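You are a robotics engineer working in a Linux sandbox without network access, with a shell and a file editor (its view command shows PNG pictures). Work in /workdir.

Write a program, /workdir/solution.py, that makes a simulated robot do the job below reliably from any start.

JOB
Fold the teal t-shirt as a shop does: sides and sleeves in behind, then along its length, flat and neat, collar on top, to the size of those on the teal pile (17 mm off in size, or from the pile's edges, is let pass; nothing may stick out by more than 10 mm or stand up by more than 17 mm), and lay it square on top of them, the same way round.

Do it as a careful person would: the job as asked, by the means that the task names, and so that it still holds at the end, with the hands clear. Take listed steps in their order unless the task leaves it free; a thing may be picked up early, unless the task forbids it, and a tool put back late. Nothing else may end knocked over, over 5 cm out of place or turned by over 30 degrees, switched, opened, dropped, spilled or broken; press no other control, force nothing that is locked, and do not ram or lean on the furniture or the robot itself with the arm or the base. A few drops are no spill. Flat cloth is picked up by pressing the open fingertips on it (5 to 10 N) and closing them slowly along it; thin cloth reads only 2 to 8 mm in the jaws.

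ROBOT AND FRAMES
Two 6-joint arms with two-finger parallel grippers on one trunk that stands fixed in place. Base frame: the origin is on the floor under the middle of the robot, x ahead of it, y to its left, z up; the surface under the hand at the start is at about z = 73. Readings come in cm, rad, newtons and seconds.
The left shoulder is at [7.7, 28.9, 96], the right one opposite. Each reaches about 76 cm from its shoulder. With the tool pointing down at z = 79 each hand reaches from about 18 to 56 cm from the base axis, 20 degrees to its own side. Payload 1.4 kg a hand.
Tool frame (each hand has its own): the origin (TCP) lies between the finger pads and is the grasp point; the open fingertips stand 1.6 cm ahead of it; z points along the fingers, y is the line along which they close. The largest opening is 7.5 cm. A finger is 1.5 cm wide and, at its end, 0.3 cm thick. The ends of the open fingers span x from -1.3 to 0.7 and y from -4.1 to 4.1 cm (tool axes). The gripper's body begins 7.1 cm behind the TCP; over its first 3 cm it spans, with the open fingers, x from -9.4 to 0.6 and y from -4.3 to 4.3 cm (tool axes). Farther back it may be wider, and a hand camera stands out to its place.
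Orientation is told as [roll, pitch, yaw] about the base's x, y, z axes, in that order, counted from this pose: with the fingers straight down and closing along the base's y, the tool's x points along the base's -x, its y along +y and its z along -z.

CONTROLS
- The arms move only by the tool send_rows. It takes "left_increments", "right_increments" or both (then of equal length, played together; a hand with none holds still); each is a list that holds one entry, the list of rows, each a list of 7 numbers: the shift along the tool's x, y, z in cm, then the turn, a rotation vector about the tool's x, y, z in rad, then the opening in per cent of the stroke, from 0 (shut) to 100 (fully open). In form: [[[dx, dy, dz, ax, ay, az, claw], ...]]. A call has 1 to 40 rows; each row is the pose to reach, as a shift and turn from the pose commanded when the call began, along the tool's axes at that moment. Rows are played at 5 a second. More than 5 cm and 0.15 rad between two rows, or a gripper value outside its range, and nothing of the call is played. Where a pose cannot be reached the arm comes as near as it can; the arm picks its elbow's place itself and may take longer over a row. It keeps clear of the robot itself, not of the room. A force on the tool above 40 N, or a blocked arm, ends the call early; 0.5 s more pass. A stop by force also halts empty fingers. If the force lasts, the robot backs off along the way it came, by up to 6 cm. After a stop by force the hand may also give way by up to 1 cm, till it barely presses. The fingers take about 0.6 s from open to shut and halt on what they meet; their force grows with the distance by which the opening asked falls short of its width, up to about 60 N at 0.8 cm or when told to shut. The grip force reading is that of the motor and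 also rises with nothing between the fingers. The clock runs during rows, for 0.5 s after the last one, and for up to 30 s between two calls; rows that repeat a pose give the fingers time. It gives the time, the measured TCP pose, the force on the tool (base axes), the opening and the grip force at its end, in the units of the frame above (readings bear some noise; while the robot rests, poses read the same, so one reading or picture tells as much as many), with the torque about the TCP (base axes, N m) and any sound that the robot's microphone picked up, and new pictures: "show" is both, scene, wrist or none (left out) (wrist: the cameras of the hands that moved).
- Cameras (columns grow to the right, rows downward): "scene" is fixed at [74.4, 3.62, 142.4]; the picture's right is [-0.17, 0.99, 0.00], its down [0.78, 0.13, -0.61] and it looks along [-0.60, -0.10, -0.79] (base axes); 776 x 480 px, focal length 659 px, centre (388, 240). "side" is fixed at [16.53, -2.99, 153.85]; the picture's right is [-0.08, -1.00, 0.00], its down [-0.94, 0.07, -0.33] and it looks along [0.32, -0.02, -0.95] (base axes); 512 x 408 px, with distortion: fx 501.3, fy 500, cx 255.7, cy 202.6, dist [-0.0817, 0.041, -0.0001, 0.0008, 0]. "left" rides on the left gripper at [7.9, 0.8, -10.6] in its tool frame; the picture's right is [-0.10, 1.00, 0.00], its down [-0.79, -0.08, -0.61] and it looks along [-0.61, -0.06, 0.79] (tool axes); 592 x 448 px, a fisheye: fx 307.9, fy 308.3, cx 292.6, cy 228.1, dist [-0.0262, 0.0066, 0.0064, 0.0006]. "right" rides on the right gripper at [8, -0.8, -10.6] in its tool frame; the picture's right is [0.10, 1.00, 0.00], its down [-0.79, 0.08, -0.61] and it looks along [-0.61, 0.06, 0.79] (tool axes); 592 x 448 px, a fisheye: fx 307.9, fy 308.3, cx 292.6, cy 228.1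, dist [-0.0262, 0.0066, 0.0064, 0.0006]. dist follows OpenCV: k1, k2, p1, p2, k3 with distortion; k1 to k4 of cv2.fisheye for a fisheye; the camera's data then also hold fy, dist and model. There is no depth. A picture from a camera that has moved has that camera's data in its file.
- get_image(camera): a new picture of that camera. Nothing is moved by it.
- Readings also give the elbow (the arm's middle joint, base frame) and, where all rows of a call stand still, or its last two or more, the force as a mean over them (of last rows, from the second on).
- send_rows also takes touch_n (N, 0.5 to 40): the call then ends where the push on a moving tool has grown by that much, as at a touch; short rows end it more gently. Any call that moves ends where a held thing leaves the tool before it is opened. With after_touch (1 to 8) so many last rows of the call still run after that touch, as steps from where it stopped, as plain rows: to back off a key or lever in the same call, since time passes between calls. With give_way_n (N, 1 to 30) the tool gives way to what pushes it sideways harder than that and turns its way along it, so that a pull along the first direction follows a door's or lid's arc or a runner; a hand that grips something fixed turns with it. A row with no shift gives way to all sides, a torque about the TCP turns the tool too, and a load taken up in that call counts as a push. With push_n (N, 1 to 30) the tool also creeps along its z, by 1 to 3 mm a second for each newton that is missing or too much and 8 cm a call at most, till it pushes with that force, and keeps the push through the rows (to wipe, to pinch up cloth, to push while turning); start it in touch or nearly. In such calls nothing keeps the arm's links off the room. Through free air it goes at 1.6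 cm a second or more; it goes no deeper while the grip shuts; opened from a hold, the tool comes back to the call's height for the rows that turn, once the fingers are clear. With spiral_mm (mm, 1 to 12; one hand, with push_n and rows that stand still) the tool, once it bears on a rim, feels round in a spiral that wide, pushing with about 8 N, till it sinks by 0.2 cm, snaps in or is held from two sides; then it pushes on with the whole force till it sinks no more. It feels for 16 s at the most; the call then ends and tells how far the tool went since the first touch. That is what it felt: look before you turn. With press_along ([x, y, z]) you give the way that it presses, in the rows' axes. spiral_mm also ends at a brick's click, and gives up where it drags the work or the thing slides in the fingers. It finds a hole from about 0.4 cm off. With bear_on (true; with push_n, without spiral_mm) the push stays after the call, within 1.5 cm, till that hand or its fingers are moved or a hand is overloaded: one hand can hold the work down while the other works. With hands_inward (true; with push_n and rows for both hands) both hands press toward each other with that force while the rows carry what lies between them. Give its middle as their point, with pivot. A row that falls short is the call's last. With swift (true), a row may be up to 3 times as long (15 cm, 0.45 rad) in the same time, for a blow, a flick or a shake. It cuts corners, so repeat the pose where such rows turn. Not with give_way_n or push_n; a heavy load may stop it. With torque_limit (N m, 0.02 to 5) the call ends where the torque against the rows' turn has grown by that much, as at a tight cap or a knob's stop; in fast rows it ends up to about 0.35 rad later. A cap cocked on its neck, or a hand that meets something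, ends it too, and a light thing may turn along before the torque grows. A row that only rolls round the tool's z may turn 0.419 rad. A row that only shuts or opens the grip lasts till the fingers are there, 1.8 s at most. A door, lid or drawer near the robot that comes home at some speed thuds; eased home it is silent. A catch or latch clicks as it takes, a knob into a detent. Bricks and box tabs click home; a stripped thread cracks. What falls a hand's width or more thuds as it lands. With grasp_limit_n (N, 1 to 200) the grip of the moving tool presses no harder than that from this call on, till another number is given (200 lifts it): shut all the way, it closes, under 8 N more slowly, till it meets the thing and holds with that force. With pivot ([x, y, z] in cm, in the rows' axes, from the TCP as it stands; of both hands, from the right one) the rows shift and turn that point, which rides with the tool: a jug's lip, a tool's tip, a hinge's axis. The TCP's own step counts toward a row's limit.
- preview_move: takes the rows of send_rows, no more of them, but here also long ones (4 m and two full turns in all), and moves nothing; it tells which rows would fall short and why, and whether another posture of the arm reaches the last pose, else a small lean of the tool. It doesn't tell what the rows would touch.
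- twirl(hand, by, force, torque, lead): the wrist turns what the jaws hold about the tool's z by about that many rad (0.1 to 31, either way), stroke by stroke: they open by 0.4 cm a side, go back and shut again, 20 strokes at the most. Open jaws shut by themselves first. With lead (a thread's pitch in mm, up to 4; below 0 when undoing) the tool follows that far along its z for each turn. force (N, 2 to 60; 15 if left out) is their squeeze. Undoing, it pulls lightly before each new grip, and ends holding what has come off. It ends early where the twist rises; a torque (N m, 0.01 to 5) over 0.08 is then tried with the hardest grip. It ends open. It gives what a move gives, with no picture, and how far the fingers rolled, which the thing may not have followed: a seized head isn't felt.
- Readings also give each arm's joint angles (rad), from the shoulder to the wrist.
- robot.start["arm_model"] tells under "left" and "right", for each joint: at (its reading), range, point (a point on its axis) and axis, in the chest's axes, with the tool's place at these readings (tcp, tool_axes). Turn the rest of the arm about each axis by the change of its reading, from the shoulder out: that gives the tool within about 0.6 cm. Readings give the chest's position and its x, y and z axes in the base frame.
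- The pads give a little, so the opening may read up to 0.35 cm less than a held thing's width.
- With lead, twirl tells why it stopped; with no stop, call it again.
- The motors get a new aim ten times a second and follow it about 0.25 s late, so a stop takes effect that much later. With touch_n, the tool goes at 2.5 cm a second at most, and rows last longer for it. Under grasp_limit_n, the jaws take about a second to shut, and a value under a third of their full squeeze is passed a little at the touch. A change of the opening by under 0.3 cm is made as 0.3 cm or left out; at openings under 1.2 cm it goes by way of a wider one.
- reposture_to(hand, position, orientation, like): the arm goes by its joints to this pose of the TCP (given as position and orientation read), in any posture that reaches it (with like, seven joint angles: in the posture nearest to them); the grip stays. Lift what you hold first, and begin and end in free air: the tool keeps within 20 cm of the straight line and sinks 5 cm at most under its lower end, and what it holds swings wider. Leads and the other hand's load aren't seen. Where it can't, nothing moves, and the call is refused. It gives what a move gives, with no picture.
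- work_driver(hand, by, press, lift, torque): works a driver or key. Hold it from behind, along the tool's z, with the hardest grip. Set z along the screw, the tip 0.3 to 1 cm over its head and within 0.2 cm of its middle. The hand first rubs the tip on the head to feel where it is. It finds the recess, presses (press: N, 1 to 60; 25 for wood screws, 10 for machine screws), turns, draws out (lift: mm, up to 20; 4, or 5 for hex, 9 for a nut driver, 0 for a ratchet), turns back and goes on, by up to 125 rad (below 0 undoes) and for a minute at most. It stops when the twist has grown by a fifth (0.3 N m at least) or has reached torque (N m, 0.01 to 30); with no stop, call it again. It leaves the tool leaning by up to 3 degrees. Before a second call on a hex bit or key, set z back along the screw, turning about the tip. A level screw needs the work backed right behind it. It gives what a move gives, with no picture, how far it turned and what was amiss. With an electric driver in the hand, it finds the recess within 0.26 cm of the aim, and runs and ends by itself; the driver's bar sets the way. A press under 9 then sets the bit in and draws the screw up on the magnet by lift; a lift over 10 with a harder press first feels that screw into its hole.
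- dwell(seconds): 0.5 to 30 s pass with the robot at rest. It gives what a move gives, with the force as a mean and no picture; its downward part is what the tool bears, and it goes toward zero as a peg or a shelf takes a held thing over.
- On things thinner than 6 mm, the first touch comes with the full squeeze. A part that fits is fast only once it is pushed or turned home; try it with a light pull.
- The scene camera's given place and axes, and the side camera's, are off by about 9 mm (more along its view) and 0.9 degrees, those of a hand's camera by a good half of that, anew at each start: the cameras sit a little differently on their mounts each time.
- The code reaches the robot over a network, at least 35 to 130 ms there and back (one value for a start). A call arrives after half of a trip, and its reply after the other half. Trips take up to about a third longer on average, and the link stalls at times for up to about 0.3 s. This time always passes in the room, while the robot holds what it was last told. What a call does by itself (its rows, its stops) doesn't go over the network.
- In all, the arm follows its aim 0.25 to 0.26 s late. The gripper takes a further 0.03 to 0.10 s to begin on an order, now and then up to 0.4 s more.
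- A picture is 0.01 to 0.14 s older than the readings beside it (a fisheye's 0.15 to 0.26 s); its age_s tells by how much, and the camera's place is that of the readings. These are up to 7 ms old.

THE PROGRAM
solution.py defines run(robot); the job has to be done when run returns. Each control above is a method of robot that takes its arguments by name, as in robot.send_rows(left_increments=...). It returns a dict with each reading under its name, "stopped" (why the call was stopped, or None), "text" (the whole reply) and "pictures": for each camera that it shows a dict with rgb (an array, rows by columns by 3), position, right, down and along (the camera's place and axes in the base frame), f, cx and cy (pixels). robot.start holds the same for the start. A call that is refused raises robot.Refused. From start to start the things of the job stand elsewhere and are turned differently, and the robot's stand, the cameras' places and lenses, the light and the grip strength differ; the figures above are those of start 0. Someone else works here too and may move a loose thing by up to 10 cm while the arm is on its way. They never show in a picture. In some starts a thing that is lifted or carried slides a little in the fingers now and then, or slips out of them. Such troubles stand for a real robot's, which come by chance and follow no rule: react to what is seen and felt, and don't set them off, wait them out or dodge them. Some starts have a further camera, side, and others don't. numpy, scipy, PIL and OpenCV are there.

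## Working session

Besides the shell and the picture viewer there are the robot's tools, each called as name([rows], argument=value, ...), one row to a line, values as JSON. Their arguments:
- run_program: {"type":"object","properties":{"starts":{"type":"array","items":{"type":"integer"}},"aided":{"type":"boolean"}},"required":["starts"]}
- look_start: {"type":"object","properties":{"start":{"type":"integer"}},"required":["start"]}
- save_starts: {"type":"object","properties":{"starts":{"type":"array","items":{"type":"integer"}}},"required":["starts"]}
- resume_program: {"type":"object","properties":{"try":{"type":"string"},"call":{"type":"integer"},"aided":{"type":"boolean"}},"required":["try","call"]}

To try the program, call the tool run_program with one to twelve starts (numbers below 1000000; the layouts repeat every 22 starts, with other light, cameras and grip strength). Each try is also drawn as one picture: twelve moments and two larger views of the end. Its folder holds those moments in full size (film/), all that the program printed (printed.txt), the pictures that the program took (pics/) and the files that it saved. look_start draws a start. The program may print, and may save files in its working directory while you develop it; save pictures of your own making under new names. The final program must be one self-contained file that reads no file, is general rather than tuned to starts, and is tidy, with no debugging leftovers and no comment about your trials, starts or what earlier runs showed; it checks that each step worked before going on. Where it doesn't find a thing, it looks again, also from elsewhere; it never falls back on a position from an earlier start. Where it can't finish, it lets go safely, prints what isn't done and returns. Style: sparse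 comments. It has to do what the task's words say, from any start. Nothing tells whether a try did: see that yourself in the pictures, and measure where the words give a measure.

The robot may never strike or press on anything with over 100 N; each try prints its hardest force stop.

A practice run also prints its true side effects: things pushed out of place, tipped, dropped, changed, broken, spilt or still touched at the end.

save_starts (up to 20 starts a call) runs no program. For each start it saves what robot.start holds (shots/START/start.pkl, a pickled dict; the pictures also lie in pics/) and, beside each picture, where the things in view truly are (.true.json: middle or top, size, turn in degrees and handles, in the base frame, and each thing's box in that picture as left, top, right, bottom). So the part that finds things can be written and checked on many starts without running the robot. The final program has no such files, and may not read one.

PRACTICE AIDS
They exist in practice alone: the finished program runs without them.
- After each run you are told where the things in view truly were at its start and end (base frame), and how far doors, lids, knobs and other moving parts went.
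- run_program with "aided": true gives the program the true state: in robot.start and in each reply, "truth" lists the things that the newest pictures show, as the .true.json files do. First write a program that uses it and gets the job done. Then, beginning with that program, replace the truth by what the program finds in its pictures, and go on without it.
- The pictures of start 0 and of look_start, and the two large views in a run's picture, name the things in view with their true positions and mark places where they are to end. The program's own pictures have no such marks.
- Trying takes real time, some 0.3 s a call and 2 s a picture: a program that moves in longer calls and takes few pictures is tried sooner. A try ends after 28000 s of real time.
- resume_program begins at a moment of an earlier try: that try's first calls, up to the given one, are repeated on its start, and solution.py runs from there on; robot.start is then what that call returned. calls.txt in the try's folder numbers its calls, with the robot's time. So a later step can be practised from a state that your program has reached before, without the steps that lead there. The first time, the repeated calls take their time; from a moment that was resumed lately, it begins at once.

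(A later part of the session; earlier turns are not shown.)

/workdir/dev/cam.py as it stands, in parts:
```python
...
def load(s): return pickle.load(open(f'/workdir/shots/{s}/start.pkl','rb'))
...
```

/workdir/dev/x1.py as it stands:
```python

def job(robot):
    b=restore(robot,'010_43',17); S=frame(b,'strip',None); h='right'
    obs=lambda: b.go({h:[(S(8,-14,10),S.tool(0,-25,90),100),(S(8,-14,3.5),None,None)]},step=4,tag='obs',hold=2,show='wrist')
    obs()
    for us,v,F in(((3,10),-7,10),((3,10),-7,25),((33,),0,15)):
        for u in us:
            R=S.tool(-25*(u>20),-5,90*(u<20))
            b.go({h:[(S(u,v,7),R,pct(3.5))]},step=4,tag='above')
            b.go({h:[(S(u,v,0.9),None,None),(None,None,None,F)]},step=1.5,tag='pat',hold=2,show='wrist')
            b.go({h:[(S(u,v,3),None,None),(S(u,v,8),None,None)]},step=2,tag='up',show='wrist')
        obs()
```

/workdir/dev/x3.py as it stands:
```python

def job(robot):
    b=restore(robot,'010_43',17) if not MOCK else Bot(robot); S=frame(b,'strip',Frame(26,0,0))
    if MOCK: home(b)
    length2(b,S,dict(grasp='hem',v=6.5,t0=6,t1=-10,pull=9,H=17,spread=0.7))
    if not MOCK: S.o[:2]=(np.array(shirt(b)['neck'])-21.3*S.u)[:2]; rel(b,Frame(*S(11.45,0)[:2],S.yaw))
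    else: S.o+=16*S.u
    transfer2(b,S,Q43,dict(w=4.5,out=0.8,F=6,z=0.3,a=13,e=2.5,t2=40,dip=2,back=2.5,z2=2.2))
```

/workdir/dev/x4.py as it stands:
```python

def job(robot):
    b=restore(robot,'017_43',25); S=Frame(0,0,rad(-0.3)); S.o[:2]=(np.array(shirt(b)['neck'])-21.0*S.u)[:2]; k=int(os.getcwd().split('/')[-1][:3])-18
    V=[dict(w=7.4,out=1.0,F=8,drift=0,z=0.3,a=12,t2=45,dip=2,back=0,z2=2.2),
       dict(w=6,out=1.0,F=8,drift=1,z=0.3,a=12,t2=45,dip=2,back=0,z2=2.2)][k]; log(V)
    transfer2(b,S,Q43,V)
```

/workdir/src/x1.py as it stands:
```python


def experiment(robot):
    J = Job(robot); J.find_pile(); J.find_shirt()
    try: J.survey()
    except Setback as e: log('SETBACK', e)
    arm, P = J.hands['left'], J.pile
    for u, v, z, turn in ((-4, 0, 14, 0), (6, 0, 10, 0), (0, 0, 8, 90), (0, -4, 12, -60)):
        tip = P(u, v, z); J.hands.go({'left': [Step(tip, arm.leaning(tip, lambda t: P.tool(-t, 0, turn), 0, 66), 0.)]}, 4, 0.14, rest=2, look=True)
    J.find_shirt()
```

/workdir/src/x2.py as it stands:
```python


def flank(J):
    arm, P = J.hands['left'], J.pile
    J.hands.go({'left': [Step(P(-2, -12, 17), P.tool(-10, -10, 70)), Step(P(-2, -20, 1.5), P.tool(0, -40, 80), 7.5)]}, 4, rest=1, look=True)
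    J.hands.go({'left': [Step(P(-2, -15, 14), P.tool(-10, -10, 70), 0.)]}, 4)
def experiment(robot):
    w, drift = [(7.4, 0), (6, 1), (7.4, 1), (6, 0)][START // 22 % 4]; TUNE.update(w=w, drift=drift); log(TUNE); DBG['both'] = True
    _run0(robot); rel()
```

View /workdir/dev/m.png

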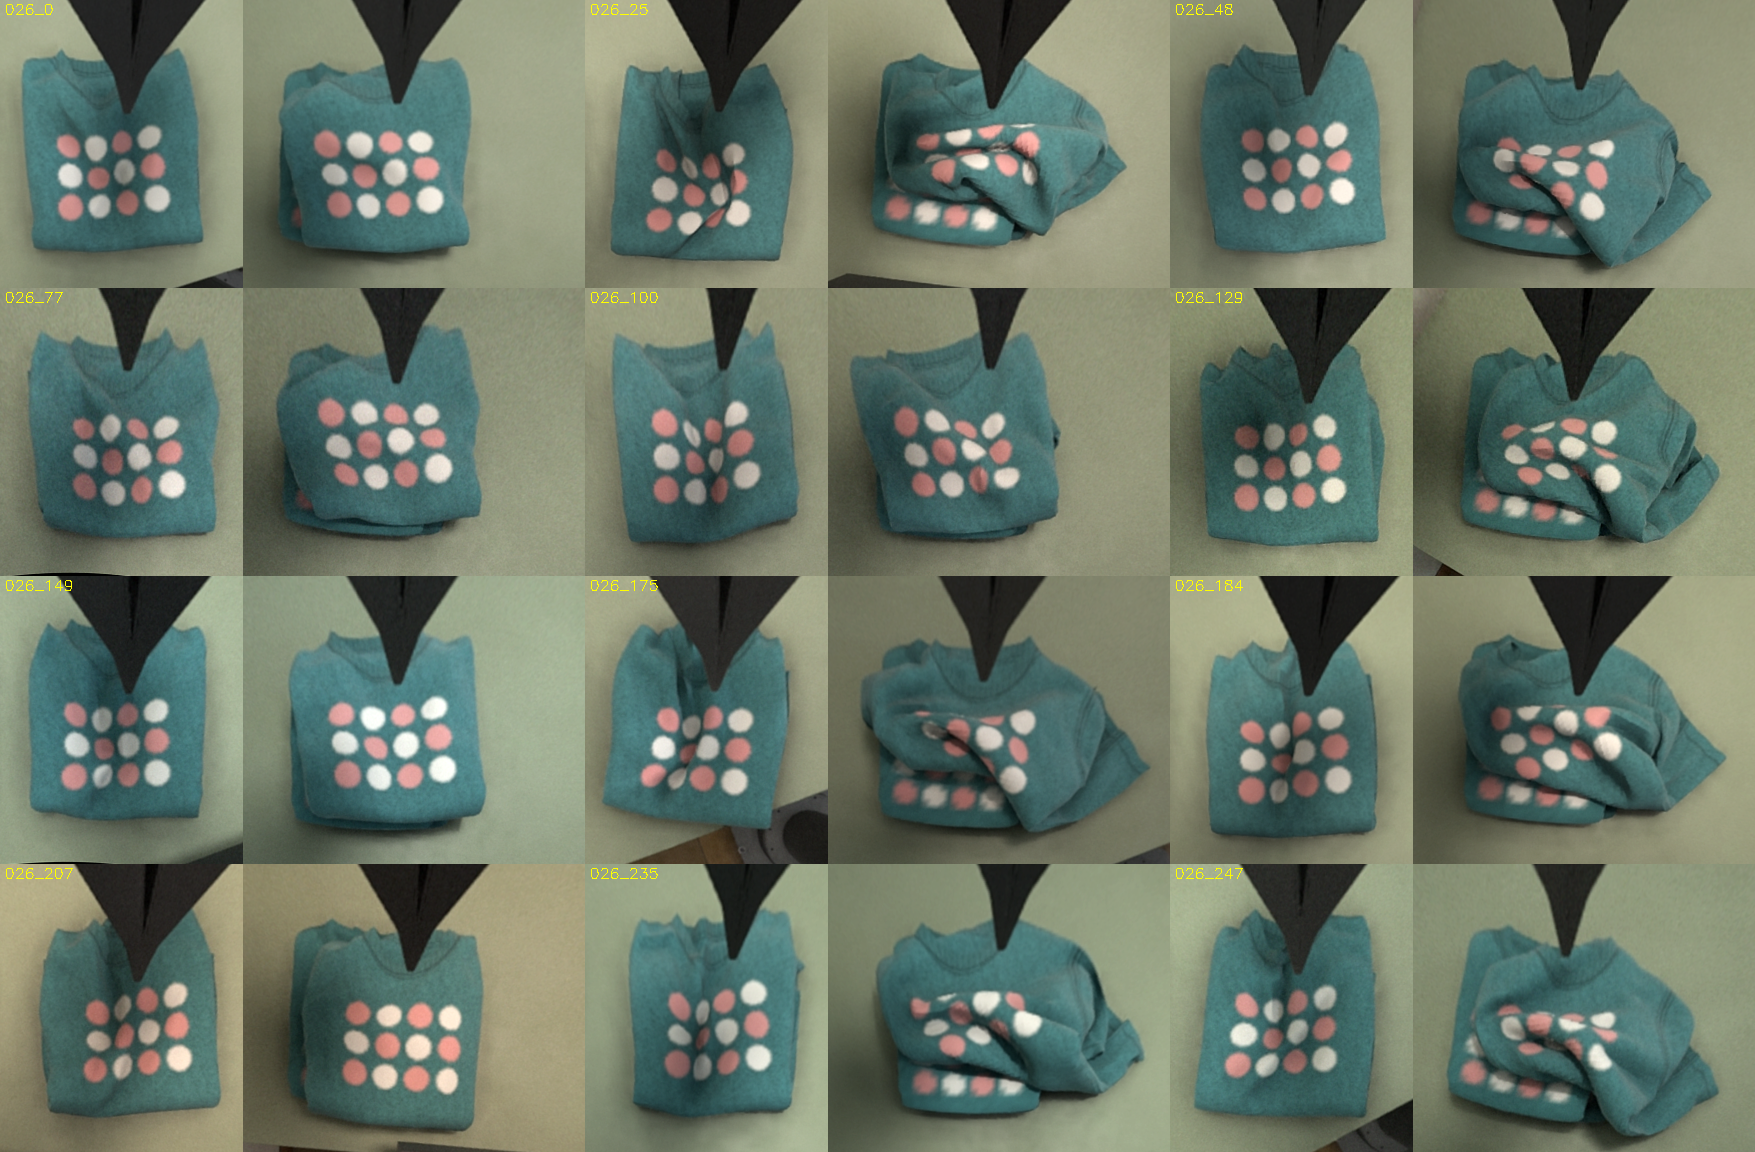

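```bash
cd /workdir; ls src; sed -n '/^def tow/,/^def [a-z]*(/p' src/x5.py | head -60; sed -n '/^#42/,/^#56/p' runs/024_start0/log.txt | grep -vE '^      (du|dv|view)' | cut -c1-220; for s in 0 25 48 77 100 129 149 175 184 207 235 247; do echo "== $s"; awk '/FIT bring_beside/{f=1} f' runs/026_start$s/log.txt | grep -A1 -E '^#.* (pinch|tow)' | grep -E '^    l' | head -6 | tail -5 | awk '{printf "%s | ", $0}' | sed -E 's/err[^F]*F//g; s/ +/ /g' | cut -c1-330; echo; done
```

```text
a_head.py
b_vision.py
c_job.py
dbg.py
x1.py
x2.py
x3.py
x4.py
x5.py
x6.py
xb.py
def tow(J, shirt, gap, high, low_at):
    H = J.hands; arm = H['left']; P = J.pile; out = 0.8
    A = middle(shirt); B = Frame(P(0, -26.5, -PILE_HEIGHT), P.yaw); B.o[2] = TABLE
    if abs(A.yaw) < 1: slide1(J, A, B, 0)
    else: slide1(J, Frame(A.o, A.yaw % (2 * np.pi) - 2 * np.pi), B, 55)
    arm.errors = J.pile_errors
    H.go({'right': [Step(np.array([min(P.o[0], 44), min(P.o[1] - 52, 0), TABLE + 22]), tool(rad(75), (-rad(5), -rad(20))), 7.5)]}, 4, 0.14)
    views = hover(J, P, ((0, -24, 16), (0, -19, 3)), gap)
    shirt = Outline('packet', about(33.3, B.o, B.yaw)).fit(views, (30, 15, 8, 4, 3), (0.3, 1.)); arm.adopt(views[-1])
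    S = middle(shirt); half = (shirt.edge(33, 1) + shirt.edge(33, -1)) / 2
    log('beside', P.local(S.o), np.degrees(S.yaw - P.yaw), 'half', half, 'length', -2 * shirt.end(S, 0))
    jaws = S(-0.3, half + out - gap / 2); R = arm.leaning(jaws, lambda t: S.tool(-t, 9), 0)
    H.go({'left': [Step(jaws + 5 * UP, R)]}, 4)
    J.pinch({'left': (jaws, -S.v, R)}, gap, 8, 0.2, 1.); snap(J)
    arm.errors = J.pile_errors
    u0, v0 = P.local(arm.goal.tip); v1 = half + out - gap + 0.5; h = high - PILE_HEIGHT
    way = curve([(v0, -2.9, 0, u0), (v0 + 1.5, h - 3, 0.4, u0), (-15, h, 0.8, (u0 - 0.3) / 2), (low_at, h, 1, -0.3), ((low_at + v1) / 2, 2.5 + 0.15 * (h - 2.5), 1, -0.3), (v1, 1.8, 1, -0.3)], 24)
    end = P(0, v1 + 4, 3)
    options = [P.tool(ahead, left) for left in range(42, -31, -4) for ahead in (-10, -20, 0, 10, 20)]
    R1 = next(R for R in options if (end + R @ arm.lens)[0] > 21 and arm.solve(end + arm.outward(end), R, arm.at)[1] < 0.01); log('R1', R1[:, 2])
    path = [Step(P(u, v, z), blend(R, R1, k), 0.) for v, z, k, u in way]
    for a, b in ((0, 8), (8, 13), (13, 18), (18, 24)): H.play({'left': path[a:b], 'right': [H['right'].goal]}, look=True, holding=['left'])
    H.go({'left': [Step(gap=2.5), Step(), Step(arm.goal.tip + 2.2 * UP + 4 * P.v), Step(arm.goal.tip + 9 * UP + 4 * P.v)]}, 1.5)
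def final(J, spots=((0, 0, 19), (-4, -9, 12), (-4, 9, 12))):
#42 tow t=131.2 real=841  
    r [ 43.71 -15.83  94.74] err [-0.06 -0.22 -0.26] [-0.5  0.3 -1.4] F [-8.7, -3.5, -4.1] w 7.5 g 0.1
#43 hover t=133.6 real=845  
    l [35.05 13.66 93.38] err [-0.1  -0.33  0.18] [-0.7 -0.2 -0.2] F [-0.9, 0.4, -4.3] w 4.6 g 0.1
    T [[45.4, 9.1, 74.7], [40.3, 2.5, 74.1], [35.9, 14.8, 74.7], [32.7, 18.4, 74.3]] [41.7, 5.4, 73.6] top 77.3
#44 hover t=135.4 real=849  
    l [36.73 18.79 79.9 ] err [-0.22  0.14 -0.3 ] [0.4 0.5 0. ] F [0.0, -0.5, 2.6] w 4.6 g 0.1
    T [[45.4, 9.1, 74.7], [40.3, 2.5, 74.1], [35.9, 14.8, 74.7], [32.7, 18.4, 74.3]] [41.7, 5.4, 73.6] top 77.3
  FIT tow packet [ 7.97 31.66 73.  ] -36.2 cpu 0.02
      neck err [1.29 0.64] corners [[43.5, 3.9], [43.3, -4.4], [32.5, 2.9], [27.8, 3.9]]
beside [ -0.13 -27.38] -21.77046548734347 half 9.813912483448405 length 23.222632734548824
#45 tow t=136.8 real=851  
    l [39.65 17.3  77.94] err [ 0.36  0.08 -0.06] [ 0.4 -1.2  1.1] F [-8.3, 2.4, 0.9] w 4.6 g 0.0
#46 pinch t=139.3 real=875  
    l [39.02 17.35 73.31] err [-0.27  0.13 -0.26] [ 0.2  0.3 -0.5] F [0.2, -0.9, 10.3] w 4.6 g 0.0
#47 pinch t=141.8 real=906  
    l [38.06 15.91 73.59] err [0.3  0.34 0.37] [-0.1 -0.6 -0.1] F [7.6, 0.8, 8.1] w 1.46 g 5.5
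#48 pinch t=143.4 real=925  
    l [37.65 15.68 74.42] err [-0.11  0.11  0.2 ] [-0.  -0.   0.1] F [2.4, 0.1, -2.4] w 0.68 g 51.1
#49 snap t=144.3 real=944  
    l [37.61 15.61 74.41] err [-0.14  0.04  0.2 ] [0.  0.1 0.1] F [-6.4, 2.9, 2.5] w 0.68 g 51.2
    r [ 43.89 -15.66  95.21] err [ 0.12 -0.05  0.21] [-0.1 -0.2  0.1] F [-5.8, -1.9, -3.5] w 7.5 g 0.0
    T [[44.7, 8.5, 74.6], [40.3, 2.6, 74.1], [35.7, 14.5, 74.7], [32.7, 18.1, 74.3]] [41.7, 5.5, 73.6] top 77.6
R1 [ 0.15 -0.52 -0.84]
#50 tow t=146.7 real=974  
    l [39.31 22.98 81.18] err [ 0.01  0.44 -0.32] [ 1.3 -0.1 -0.3] F [8.2, 0.3, -2.9] w 0.67 g 50.5
    r [ 43.9  -15.57  95.09] err [0.14 0.04 0.09] [-0.  -0.3  0.1] F [3.9, 0.7, 3.0] w 7.5 g 0.2
    T [[48.9, 21.4, 80.6], [47.8, 13.6, 74.9], [38.0, 20.6, 78.8], [34.3, 23.3, 77.0]] [47.6, 16.5, 77.3] top 84.4
#51 tow t=148.3 real=997  
    l [41.02 29.57 81.29] err [ 0.22  0.43 -0.21] [ 1.2 -0.6 -0. ] F [-7.5, -3.5, -0.1] w 0.67 g 50.3
    r [ 43.81 -15.6   95.01] err [0.04 0.01 0.01] [-0.1 -0.1  0.1] F [3.3, 0.1, 3.0] w 7.5 g 0.0
    T [[50.7, 28.6, 81.0], [51.0, 21.1, 75.0], [40.1, 26.7, 79.1], [35.9, 28.5, 77.3]] [50.1, 23.9, 77.8] top 84.8
#52 tow t=149.9 real=1017  
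    l [43.11 35.54 80.61] err [0.07 0.22 0.02] [ 0.9 -0.5 -0.3] F [-8.7, -5.1, 0.6] w 0.67 g 50.7
    r [ 43.59 -15.76  94.73] err [-0.18 -0.15 -0.27] [-0.3  0.4 -0.1] F [3.9, 1.2, 1.4] w 7.5 g 0.1
    T [[52.6, 33.6, 80.4], [52.1, 24.5, 76.1], [42.0, 32.2, 79.5], [37.6, 33.3, 78.5]] [51.5, 28.1, 78.5] top 84.2
#53 tow t=151.7 real=1038  
    l [45.67 42.41 79.13] err [-0.19 -0.26  0.13] [ 0.   0.2 -0.2] F [-9.5, -7.6, 1.4] w 0.67 g 50.2
    r [ 43.6  -15.67  94.81] err [-0.17 -0.06 -0.19] [-0.2  0.3 -0.1] F [-6.2, -1.7, -5.3] w 7.5 g 0.0
    T [[55.3, 39.8, 79.5], [54.3, 29.5, 77.5], [44.7, 38.7, 78.8], [40.3, 39.6, 78.4]] [54.1, 34.3, 78.0] top 82.8
#54 tow t=154.8 real=1054  
    l [47.03 46.29 87.85] err [-0.27 -0.11 -0.15] [ 0.7 -1.3  1.3] F [11.6, 7.3, 1.3] w 2.47 g 0.1
#55 hover t=156.5 real=1057  
    l [43.8  35.86 96.28] err [ 0.03 -0.53  0.08] [-0.6  0.1 -0.5] F [8.1, 1.5, 2.0] w 7.5 g 0.1
    T [[55.5, 39.8, 78.3], [54.3, 29.4, 77.5], [44.7, 38.5, 78.9], [40.1, 39.5, 78.5]] [54.2, 34.1, 77.9] top 81.3
#56 hover t=158.3 real=1059  
== 0
 l [35.73 21.87 73.36] [1.7, -0.4, 11.3] w 4.52 g 0.4 | l [35.3 19.93 73.49] [4.1, 4.2, 17.4] w 1.31 g 5.4 | l [35.1 19.41 74.23] [2.2, 1.2, -2.4] w 0.59 g 10.0 | l [43.91 45.6 79.14] [-7.5, -7.2, 0.9] w 0.57 g 9.9 | l [44.19 46.4 87.69] [7.8, 8.4, -0.5] w 2.53 g 0.1 | 

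== 25
 l [32.23 15. 73.47] [-1.3, -0.9, 13.0] w 4.48 g 0.4 | l [32.32 12.91 73.64] [-4.7, 5.0, 16.0] w 1.26 g 2.8 | l [32.65 12.3 74.47] [1.3, 0.5, -3.0] w 0.48 g 11.6 | l [28.74 39.71 78.98] [-4.4, -7.0, 2.8] w 0.48 g 11.2 | l [28.12 40.75 87.9 ] [-0.1, 2.4, -2.5] w 2.48 g 0.1 | 

== 48
 l [42.59 42.6 73.25] [-3.2, -0.4, 12.3] w 4.46 g 0.1 | l [43.36 40.72 73.36] [-1.2, 3.8, 16.0] w 0.98 g 4.8 | l [43.39 40.21 74.12] [0.1, 1.1, -4.2] w 0.59 g 5.8 | l [35.16 67.43 79. ] [-6.2, -11.5, 0.1] w 0.58 g 5.5 | l [34.93 68.42 87.72] [0.2, 1.4, -3.7] w 2.46 g 0.1 | 

== 77
 l [55.08 28.79 73.41] [1.0, 1.6, 12.0] w 4.51 g 0.1 | l [55.5 27.19 73.61] [-14.4, 0.8, 10.5] w 1.57 g 6.1 | l [55.77 26.69 74.86] [9.6, 2.3, -0.2] w 0.9 g 6.8 | l [48.66 54.44 79.46] [-8.4, -11.1, 1.5] w 0.86 g 5.7 | l [48.25 55.73 87.83] [-0.9, 0.5, -3.6] w 2.5 g 0.0 | 

== 100
 l [52.64 28.94 73.01] [2.8, 0.4, 11.0] w 4.53 g 0.1 | l [53.29 27.19 73.25] [-13.0, 1.9, 10.3] w 1.27 g 3.7 | l [53.6 26.85 74.24] [4.1, 1.2, -3.4] w 0.56 g 48.4 | l [45.28 53.89 79.16] [-7.1, -8.9, 1.6] w 0.68 g 10.3 | l [44.65 54.45 87.59] [0.8, 2.2, -3.1] w 2.51 g 0.0 | 

== 129
 l [39.81 32.17 73.2 ] [0.7, -1.1, 10.1] w 4.46 g 0.2 | l [41.02 30.57 73.35] [-7.4, 0.3, 12.5] w 1.27 g 1.2 | l [41.03 30.23 74.16] [-1.4, 1.1, -5.0] w 0.46 g 10.8 | l [27.81 54.28 79.06] [-6.7, -9.4, 0.7] w 0.46 g 11.2 | l [27. 55.68 88. ] [6.7, 9.1, 1.2] w 2.46 g 0.1 | 

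== 149
 l [33.98 39.76 73.43] [2.6, 1.6, 12.7] w 4.48 g 0.1 | l [33.57 38.04 73.76] [4.4, 5.0, 10.6] w 1.36 g 5.4 | l [33.41 37.83 74.48] [-1.1, 1.6, -1.3] w 0.68 g 8.9 | l [42.37 63.12 79.15] [-8.0, -10.7, 0.4] w 0.64 g 8.9 | l [42.94 64.83 87.45] [8.4, 10.6, 1.9] w 2.48 g 0.1 | 

== 175
 l [38.58 31.92 73.5 ] [-1.3, -1.0, 11.9] w 4.54 g 0.8 | l [38.01 30.14 73.78] [6.5, 1.4, 8.6] w 1.28 g 5.0 | l [37.59 29.86 74.44] [0.4, 1.7, -1.4] w 0.59 g 10.4 | l [46.25 55.25 79.34] [-8.6, -7.3, -0.3] w 0.56 g 8.3 | l [46.75 56.2 87.63] [7.7, 7.3, -0.1] w 2.54 g 0.0 | 

== 184
 l [38.22 12.48 73.48] [-0.7, -0.3, 11.4] w 4.5 g 0.4 | l [38.43 10.52 73.63] [-5.3, 5.8, 12.3] w 1.18 g 2.4 | l [38.6 10.12 74.3 ] [1.5, 0.3, -3.2] w 0.6 g 9.6 | l [35.79 37.78 79.01] [-4.6, -6.4, 1.6] w 0.57 g 9.5 | l [35.72 38.94 87.93] [-1.1, 1.0, -3.5] w 2.55 g 0.0 | 

== 207
 l [29.64 26.22 73.46] [-2.1, 0.0, 12.0] w 4.5 g 0.1 | l [30.05 24.21 73.56] [-5.5, 5.0, 16.6] w 1.71 g 6.1 | l [30.32 23.82 74.55] [0.5, 1.6, -2.9] w 0.63 g 18.5 | l [27.94 51.56 79.47] [-5.7, -8.6, 2.5] w 0.63 g 17.9 | l [27.74 53.31 88.1 ] [4.9, 7.0, 0.2] w 2.55 g 0.1 | 

== 235
 l [50.06 23.24 73.64] [1.3, -0.1, 12.6] w 4.46 g 0.4 | l [50.35 21.39 73.91] [-10.5, 4.4, 13.2] w 1.18 g 2.4 | l [50.33 21.02 74.54] [4.7, 1.5, -1.9] w 0.47 g 9.0 | l [45.95 49.2 79.33] [-8.1, -9.2, 1.4] w 0.47 g 8.3 | l [45.63 49.77 87.75] [8.1, 8.7, -0.5] w 2.45 g 0.1 | 

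== 247
 l [36.83 30.51 73.44] [0.3, 0.5, 12.4] w 4.54 g 0.3 | l [36.07 29.11 73.73] [5.7, 2.7, 8.4] w 1.44 g 0.0 | l [35.77 28.66 74.3 ] [1.1, 0.8, -3.4] w 0.51 g 8.0 | l [48.33 52.88 78.96] [-11.1, -6.6, 0.3] w 0.48 g 6.9 | l [49.26 53.93 87.82] [9.1, 6.6, 1.0] w 2.53 g 0.0 | 
```

```bash
cd /workdir; python3 - <<'E'
import pickle
for n in (44,49,50,51,52,53,55):
    d=pickle.load(open(f'runs/024_start0/c{n:03d}.pkl','rb')); print(n,[(t['centre'],t.get('yaw')) for t in d['r']['truth']])
E
head -1 runs/024_start0/log.txt; sed -n '/^def experiment/,$p' src/x5.py; python3 dev/pp.py 4 480 024_0 49/r,50/r,51/r,52/r,53/r,50/l,52/l,53/l; ls runs/026_start0/film
```

```text
44 [([33.8, 12.5, 74.3], None), ([43.7, 36.8, 76.1], -108.0), ([44.3, 35.9, 74.0], -111.0)]
49 [([33.7, 12.3, 74.3], None), ([44.3, 35.9, 74.0], -111.0), ([43.7, 36.8, 76.1], -108.0)]
50 [([37.6, 18.9, 76.6], None), ([43.7, 36.8, 76.1], -108.0), ([44.3, 35.9, 74.0], -111.0)]
51 [([40.0, 24.6, 76.9], None), ([43.7, 36.8, 76.1], -108.0), ([44.3, 35.9, 74.0], -111.0)]
52 [([41.4, 29.2, 77.7], None), ([43.7, 36.8, 76.1], -108.0), ([44.3, 35.9, 74.0], -111.0)]
53 [([43.8, 35.1, 78.5], None), ([43.7, 36.8, 76.1], -108.0), ([44.3, 35.9, 74.0], -111.0)]
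55 [([43.8, 35.1, 78.4], None), ([43.7, 36.8, 76.1], -108.0), ([44.3, 35.9, 74.0], -111.0)]
45 130 (4.5, 8.5, -5)
def experiment(robot):
    k = START // 22
    first, last = [(45, 130), (45, 90), (58, 110)][k % 3]; towing = [(4.5, 8.5, -5), (6, 11, -4), (6, 8.5, -3), (4.5, 7, 0)][k // 3 % 4]; log(first, last, towing)
    J = Job(robot); J.find_pile(); survey2(J)
    for i in range(9):
        shirt = J.find_shirt()
        if shirt.stage == 'strip': break
        off = shirt.frame.o - WORK.o; log('off', off, np.degrees(shirt.frame.yaw))
        if shirt.stage == 'half': J.fold_side(shirt, 'right')
        elif i < 5 and (not -1.1 < off[0] < 1.3 or abs(off[1]) > 2 or abs(shirt.frame.yaw) > rad(3)): J.drag(shirt)
        else: J.fold_side(shirt, 'left')
    shirt = look(J, 'strip', draw_near(J, shirt, k % 2))
    shirt = look(J, 'packet', fold_back(J, shirt, first, last))
    if k // 2 % 2:
        A = middle(shirt); A = Frame(A.o, A.yaw % (2 * np.pi)); B = Frame((42, 2, TABLE), 0.); slide1(J, A, B, -120)
        shirt = look(J, 'packet', about(33.3, B.o, 0.))
    tow(J, shirt, *towing); final(J)
    P = J.pile; slide1(J, P, Frame(P(0, 1.5), P.yaw + rad(5)), 0, 3); final(J, ((0, 0, 19),))
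def mock_patch(M):
    global MOCK; MOCK = True
00_0s.png
01_15s.png
02_33s.png
03_49s.png
04_72s.png
05_84s.png
06_105s.png
07_121s.png
08_141s.png
09_161s.png
10_181s.png
11_197s.png
```

View /workdir/dev/m.png

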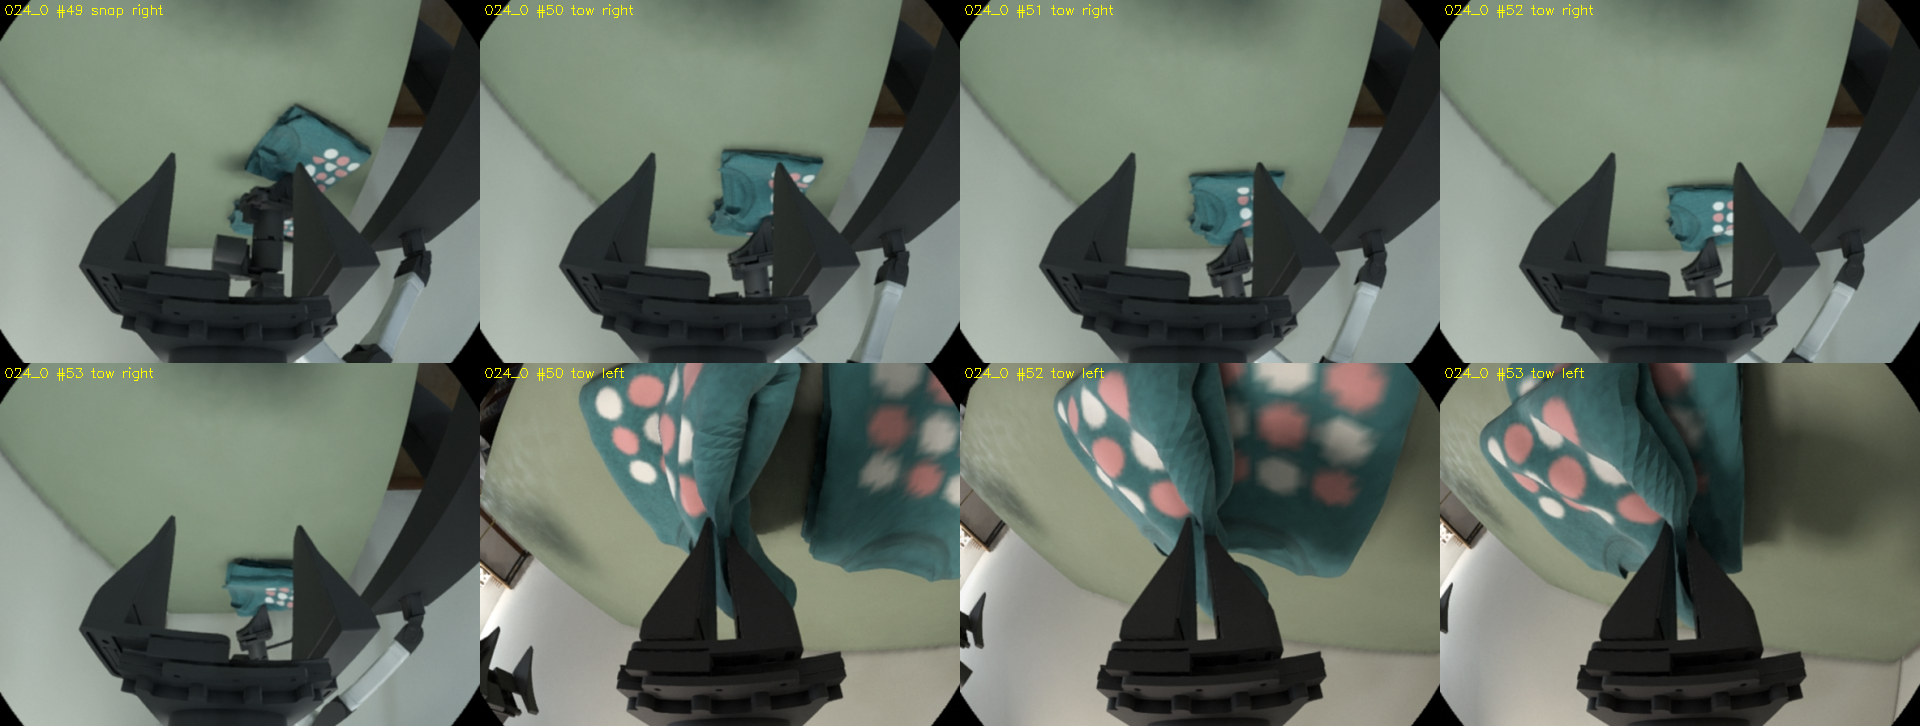

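```bash
cd /workdir; ls runs | awk -F_ '{print $1}' | uniq -c | tail -12; grep -n "^def " src/x1.py src/x2.py src/x3.py src/x4.py | cut -c1-120; sed -n '/def carry\|def lay\|def transfer\|def stack/,/^    def [a-z_]*(/p' dev/c_job_old.py | head -70
```

```text
      1 015
      1 016
      1 017
      1 018
      1 019
     12 020
     12 021
      1 022
     12 023
     12 024
     12 025
     12 026
src/x1.py:3:def experiment(robot):
src/x2.py:3:def flank(J):
src/x2.py:7:def experiment(robot):
src/x3.py:1:def experiment(robot):
src/x4.py:2:def experiment(robot):
src/x4.py:26:def mock_patch(M):
    def lay(self):
        """Turn the hanging packet round and lay it on the pile from the far edge toward the robot."""
        arm, P = self.hands['left'], self.pile
        depth = TUNE['w'] - TUNE['out']
        hang, far, near = 2 * HALF_LENGTH - depth + 1.5, TUNE['a'], depth - HALF_LENGTH + TUNE['e']
        arm.errors = self.pile_errors
        R0 = arm.leaning(P(far, 0, hang + 2), lambda t: P.tool(-t, 0, 90), TUNE['t1'], 66)
        R1 = P.tool(-np.clip((P(near, 0)[0] - 25) * 4, -12, TUNE['t2']), 0, 90)
        self.hands.go({'left': [Step(np.array([36, 24, TABLE + 28]), tool(rad(20))),
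                                Step(np.array([38, 30, TABLE + 28]), tool(P.yaw + rad(90))),
                                Step(P(far, TUNE['c'], hang + 4), R0)]}, 2, rest=3, look=True, holding=HANDS)
        way = curve([(far, hang + 4, 0), (far - 1, hang - TUNE['dip'], 0), (far - 8, 0.62 * hang, 0.4),
                     (near + 2, 5, 0.9), (near, TUNE['z2'], 1)], 22)
        self.hands.play({'left': [Step(P(u, TUNE['c'], z), blend(R0, R1, k), 0.) for u, z, k in way]}, holding=HANDS)
        self.hands.go({'left': [Step(gap=3.5), Step(), Step(arm.goal.tip + UP - (depth + 1) * R1[:, 2])]}, 1.5)

    def inspect(self):
```

```bash
cd /workdir; cat src/x1.py src/x2.py src/x3.py | cut -c1-220; grep -n "    def " dev/c_job_old.py; sed -n '/    def pick/,/    def lay/p' dev/c_job_old.py; grep -E '^#' runs/021_start0/log.txt | tail -22 | cut -c1-50; ls runs | grep -E '^02[01]' | tr '\n' ' '
```

```text
def experiment(robot):
    J = Job(robot); J.find_pile(); J.find_shirt()
    try: J.survey()
    except Setback as e: log('SETBACK', e)
    arm, P = J.hands['left'], J.pile
    for u, v, z, turn in ((-4, 0, 14, 0), (6, 0, 10, 0), (0, 0, 8, 90), (0, -4, 12, -60)):
        tip = P(u, v, z); J.hands.go({'left': [Step(tip, arm.leaning(tip, lambda t: P.tool(-t, 0, turn), 0, 66), 0.)]}, 4, 0.14, rest=2, look=True)
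    J.find_shirt()


def flank(J):
    arm, P = J.hands['left'], J.pile
    J.hands.go({'left': [Step(P(-2, -12, 17), P.tool(-10, -10, 70)), Step(P(-2, -20, 1.5), P.tool(0, -40, 80), 7.5)]}, 4, rest=1, look=True)
    J.hands.go({'left': [Step(P(-2, -15, 14), P.tool(-10, -10, 70), 0.)]}, 4)
def experiment(robot):
    w, drift = [(7.4, 0), (6, 1), (7.4, 1), (6, 0)][START // 22 % 4]; TUNE.update(w=w, drift=drift); log(TUNE); DBG['both'] = True
    _run0(robot); rel()
def experiment(robot):
    J = restore(robot, '021_34', 32); DBG['both'] = True; H = J.hands; arm = H['left']
    shirt = J.find_shirt(); S = shirt.axis(CREASE, 42)
    T = Frame(Frame((55, 5, TABLE), 0.)(-NECK, 0), 0.)
    press_drag(J, S, T, {'left': (CREASE + 6, 5.5), 'right': (CREASE + 6, -5.5)}, 0.6)
    shirt = J.find_shirt(); S = shirt.axis(CREASE, 42); gap = 7.4; out = 0.6
    jaws = lambda: S(S.local(shirt.neck())[0] + out - gap / 2, 0)
    R = arm.leaning(jaws(), lambda t: S.tool(0, t, -90))
    views = H.go({'left': [Step(jaws() + 10 * UP, R, gap), Step(jaws() + 5.5 * UP)], 'right': [Step(np.array([38, -30, TABLE + 17]), tool(rad(70), (-rad(10), -rad(25))), 7.5)]}, 4, rest=2, look=True)
    J.aim(shirt, views[:1]); S = shirt.axis(CREASE, 42)
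    J.pinch({'left': (jaws(), -S.u, R)}, gap, 8, 0.3, 1.)
    snap(J)
    H.go({'left': [Step(jaws() - 4 * S.u + 9 * UP, S.tool(0, 10, -90))]}, 1.5, holding=True); snap(J)
    H.go({'left': [Step(jaws() - 10 * S.u + 18 * UP), Step(jaws() - 11 * S.u + 3 * S.v + 24 * UP, S.tool(-10, 10, -90))]}, 2, holding=True); snap(J)
    P = J.pile; depth = gap - out; hang = 21.7 - depth + 1.5; near = -HALF_LENGTH; far = HALF_LENGTH - 1.5 - depth
    arm.errors = J.pile_errors
    R0 = arm.leaning(P(near, 0, hang + 2), lambda t: P.tool(-t, 0, 90), 0, 66); R1 = arm.leaning(P(far, 0, 2), lambda t: P.tool(-t, 0, 90), -20, 66, 0.5)
    H.go({'left': [Step(np.array([36, 24, TABLE + 28]), tool(rad(20))), Step(np.array([38, 30, TABLE + 28]), tool(P.yaw + rad(90))), Step(P(near, 0, hang + 4), R0)]}, 2, holding=True)
    observe(J); snap(J)
    way = curve([(near, hang + 4, 0), (near + 1, hang - 1, 0), (near + 8, 0.7 * hang, 0.4), (far - 2, 6, 0.9), (far, 2.5, 1)], 22)
    path = [Step(P(u, 0, z), blend(R0, R1, k), 0.) for u, z, k in way]
    for a, b in ((0, 7), (7, 14), (14, 22)):
        H.play({'left': path[a:b], 'right': [H['right'].goal]}, holding=True, look=True)
    H.go({'left': [Step(gap=3.5), Step(), Step(arm.goal.tip + 2 * UP + 4 * P.u), Step(arm.goal.tip + 5 * UP + 5 * P.u)]}, 1.5)
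    final(J)
8:    def __init__(self, robot):
14:    def go_home(self):
25:    def find_pile(self):
38:    def find_shirt(self):
54:    def aim(self, shirt, views):
62:    def drag(self, shirt):
100:    def pinch(self, spots, gap, push, depth=0., drift=0.):
105:        def at(h, opening, inward, z=0.):
116:    def fold_side(self, shirt, own):
121:        def jaws(h):
154:    def fold_length(self, shirt):
159:        def posture(h, back):
162:        def jaws(h):
192:    def survey(self):
208:    def take_packet(self, shirt):
212:        def jaws():
225:    def lay(self):
241:    def inspect(self):
249:    def recover(self):
252:    def step(self):
271:    def do(self):
020_start0 020_start11 020_start12 020_start15 020_start16 020_start19 020_start21 020_start3 020_start4 020_start6 020_start8 020_start9 021_start11 021_start25 021_start34 021_start4 021_start43 021_start44 021_start59 021_start63 021_start72 021_start76 021_start82 021_start9 grep: runs/021_start0/log.txt: No such file or directory
```

```bash
cd /workdir; sed -n 208,224p dev/c_job_old.py; for s in 34 44 59 82; do grep -E '^#' runs/021_start$s/log.txt | tail -14 | awk '{printf "%s:%s ",$1,$2}'; echo; done; python3 dev/pp.py 5 380 021_34,021_44,021_59,021_82 take_packet:-1/s,lay:0/sl,inspect:0/l,inspect:-1/s
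```

```text
    def take_packet(self, shirt):
        arm, gap = self.hands['left'], TUNE['w']
        S = shirt.axis(CREASE, 42)

        def jaws():
            return S(shirt.end(S, 0) - TUNE['out'] + gap / 2, 0)

        R = arm.leaning(jaws(), lambda t: S.tool(0, t, -90))
        views = self.hands.go({'left': [Step(jaws() + 10 * UP, R, gap), Step(jaws() + 5.5 * UP)],
                               'right': [Step(np.array([30, -36, TABLE + 22]))]}, 4, rest=2, look=True)
        self.aim(shirt, views[:1])
        S = shirt.axis(CREASE, 42)
        self.pinch({'left': (jaws(), S.u, R)}, gap, TUNE['F'], 0.3, TUNE['drift'])
        self.hands.go({'left': [Step(jaws() + 3 * S.u + 12 * UP, S.tool(-10, 10, -90)),
                                Step(jaws() + 3 * S.v + 23 * UP, S.tool(-20, 10, -90)),
                                Step(np.array([36, 18, TABLE + 28]), tool(rad(-70)))]}, 2, holding=HANDS)

#32:go_home #33:take_packet #34:pinch #35:pinch #36:pinch #37:take_packet #38:lay #39:lay #40:lay #41:lay #42:inspect #43:inspect #44:inspect #45:inspect 
#32:survey #33:go_home #34:take_packet #35:pinch #36:pinch #37:pinch #38:take_packet #39:lay #40:lay #41:lay #42:inspect #43:inspect #44:inspect #45:inspect 
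#36:go_home #37:take_packet #38:pinch #39:pinch #40:pinch #41:take_packet #42:lay #43:lay #44:lay #45:lay #46:inspect #47:inspect #48:inspect #49:inspect 
#35:survey #36:go_home #37:take_packet #38:pinch #39:pinch #40:pinch #41:take_packet #42:lay #43:lay #44:lay #45:inspect #46:inspect #47:inspect #48:inspect 
```

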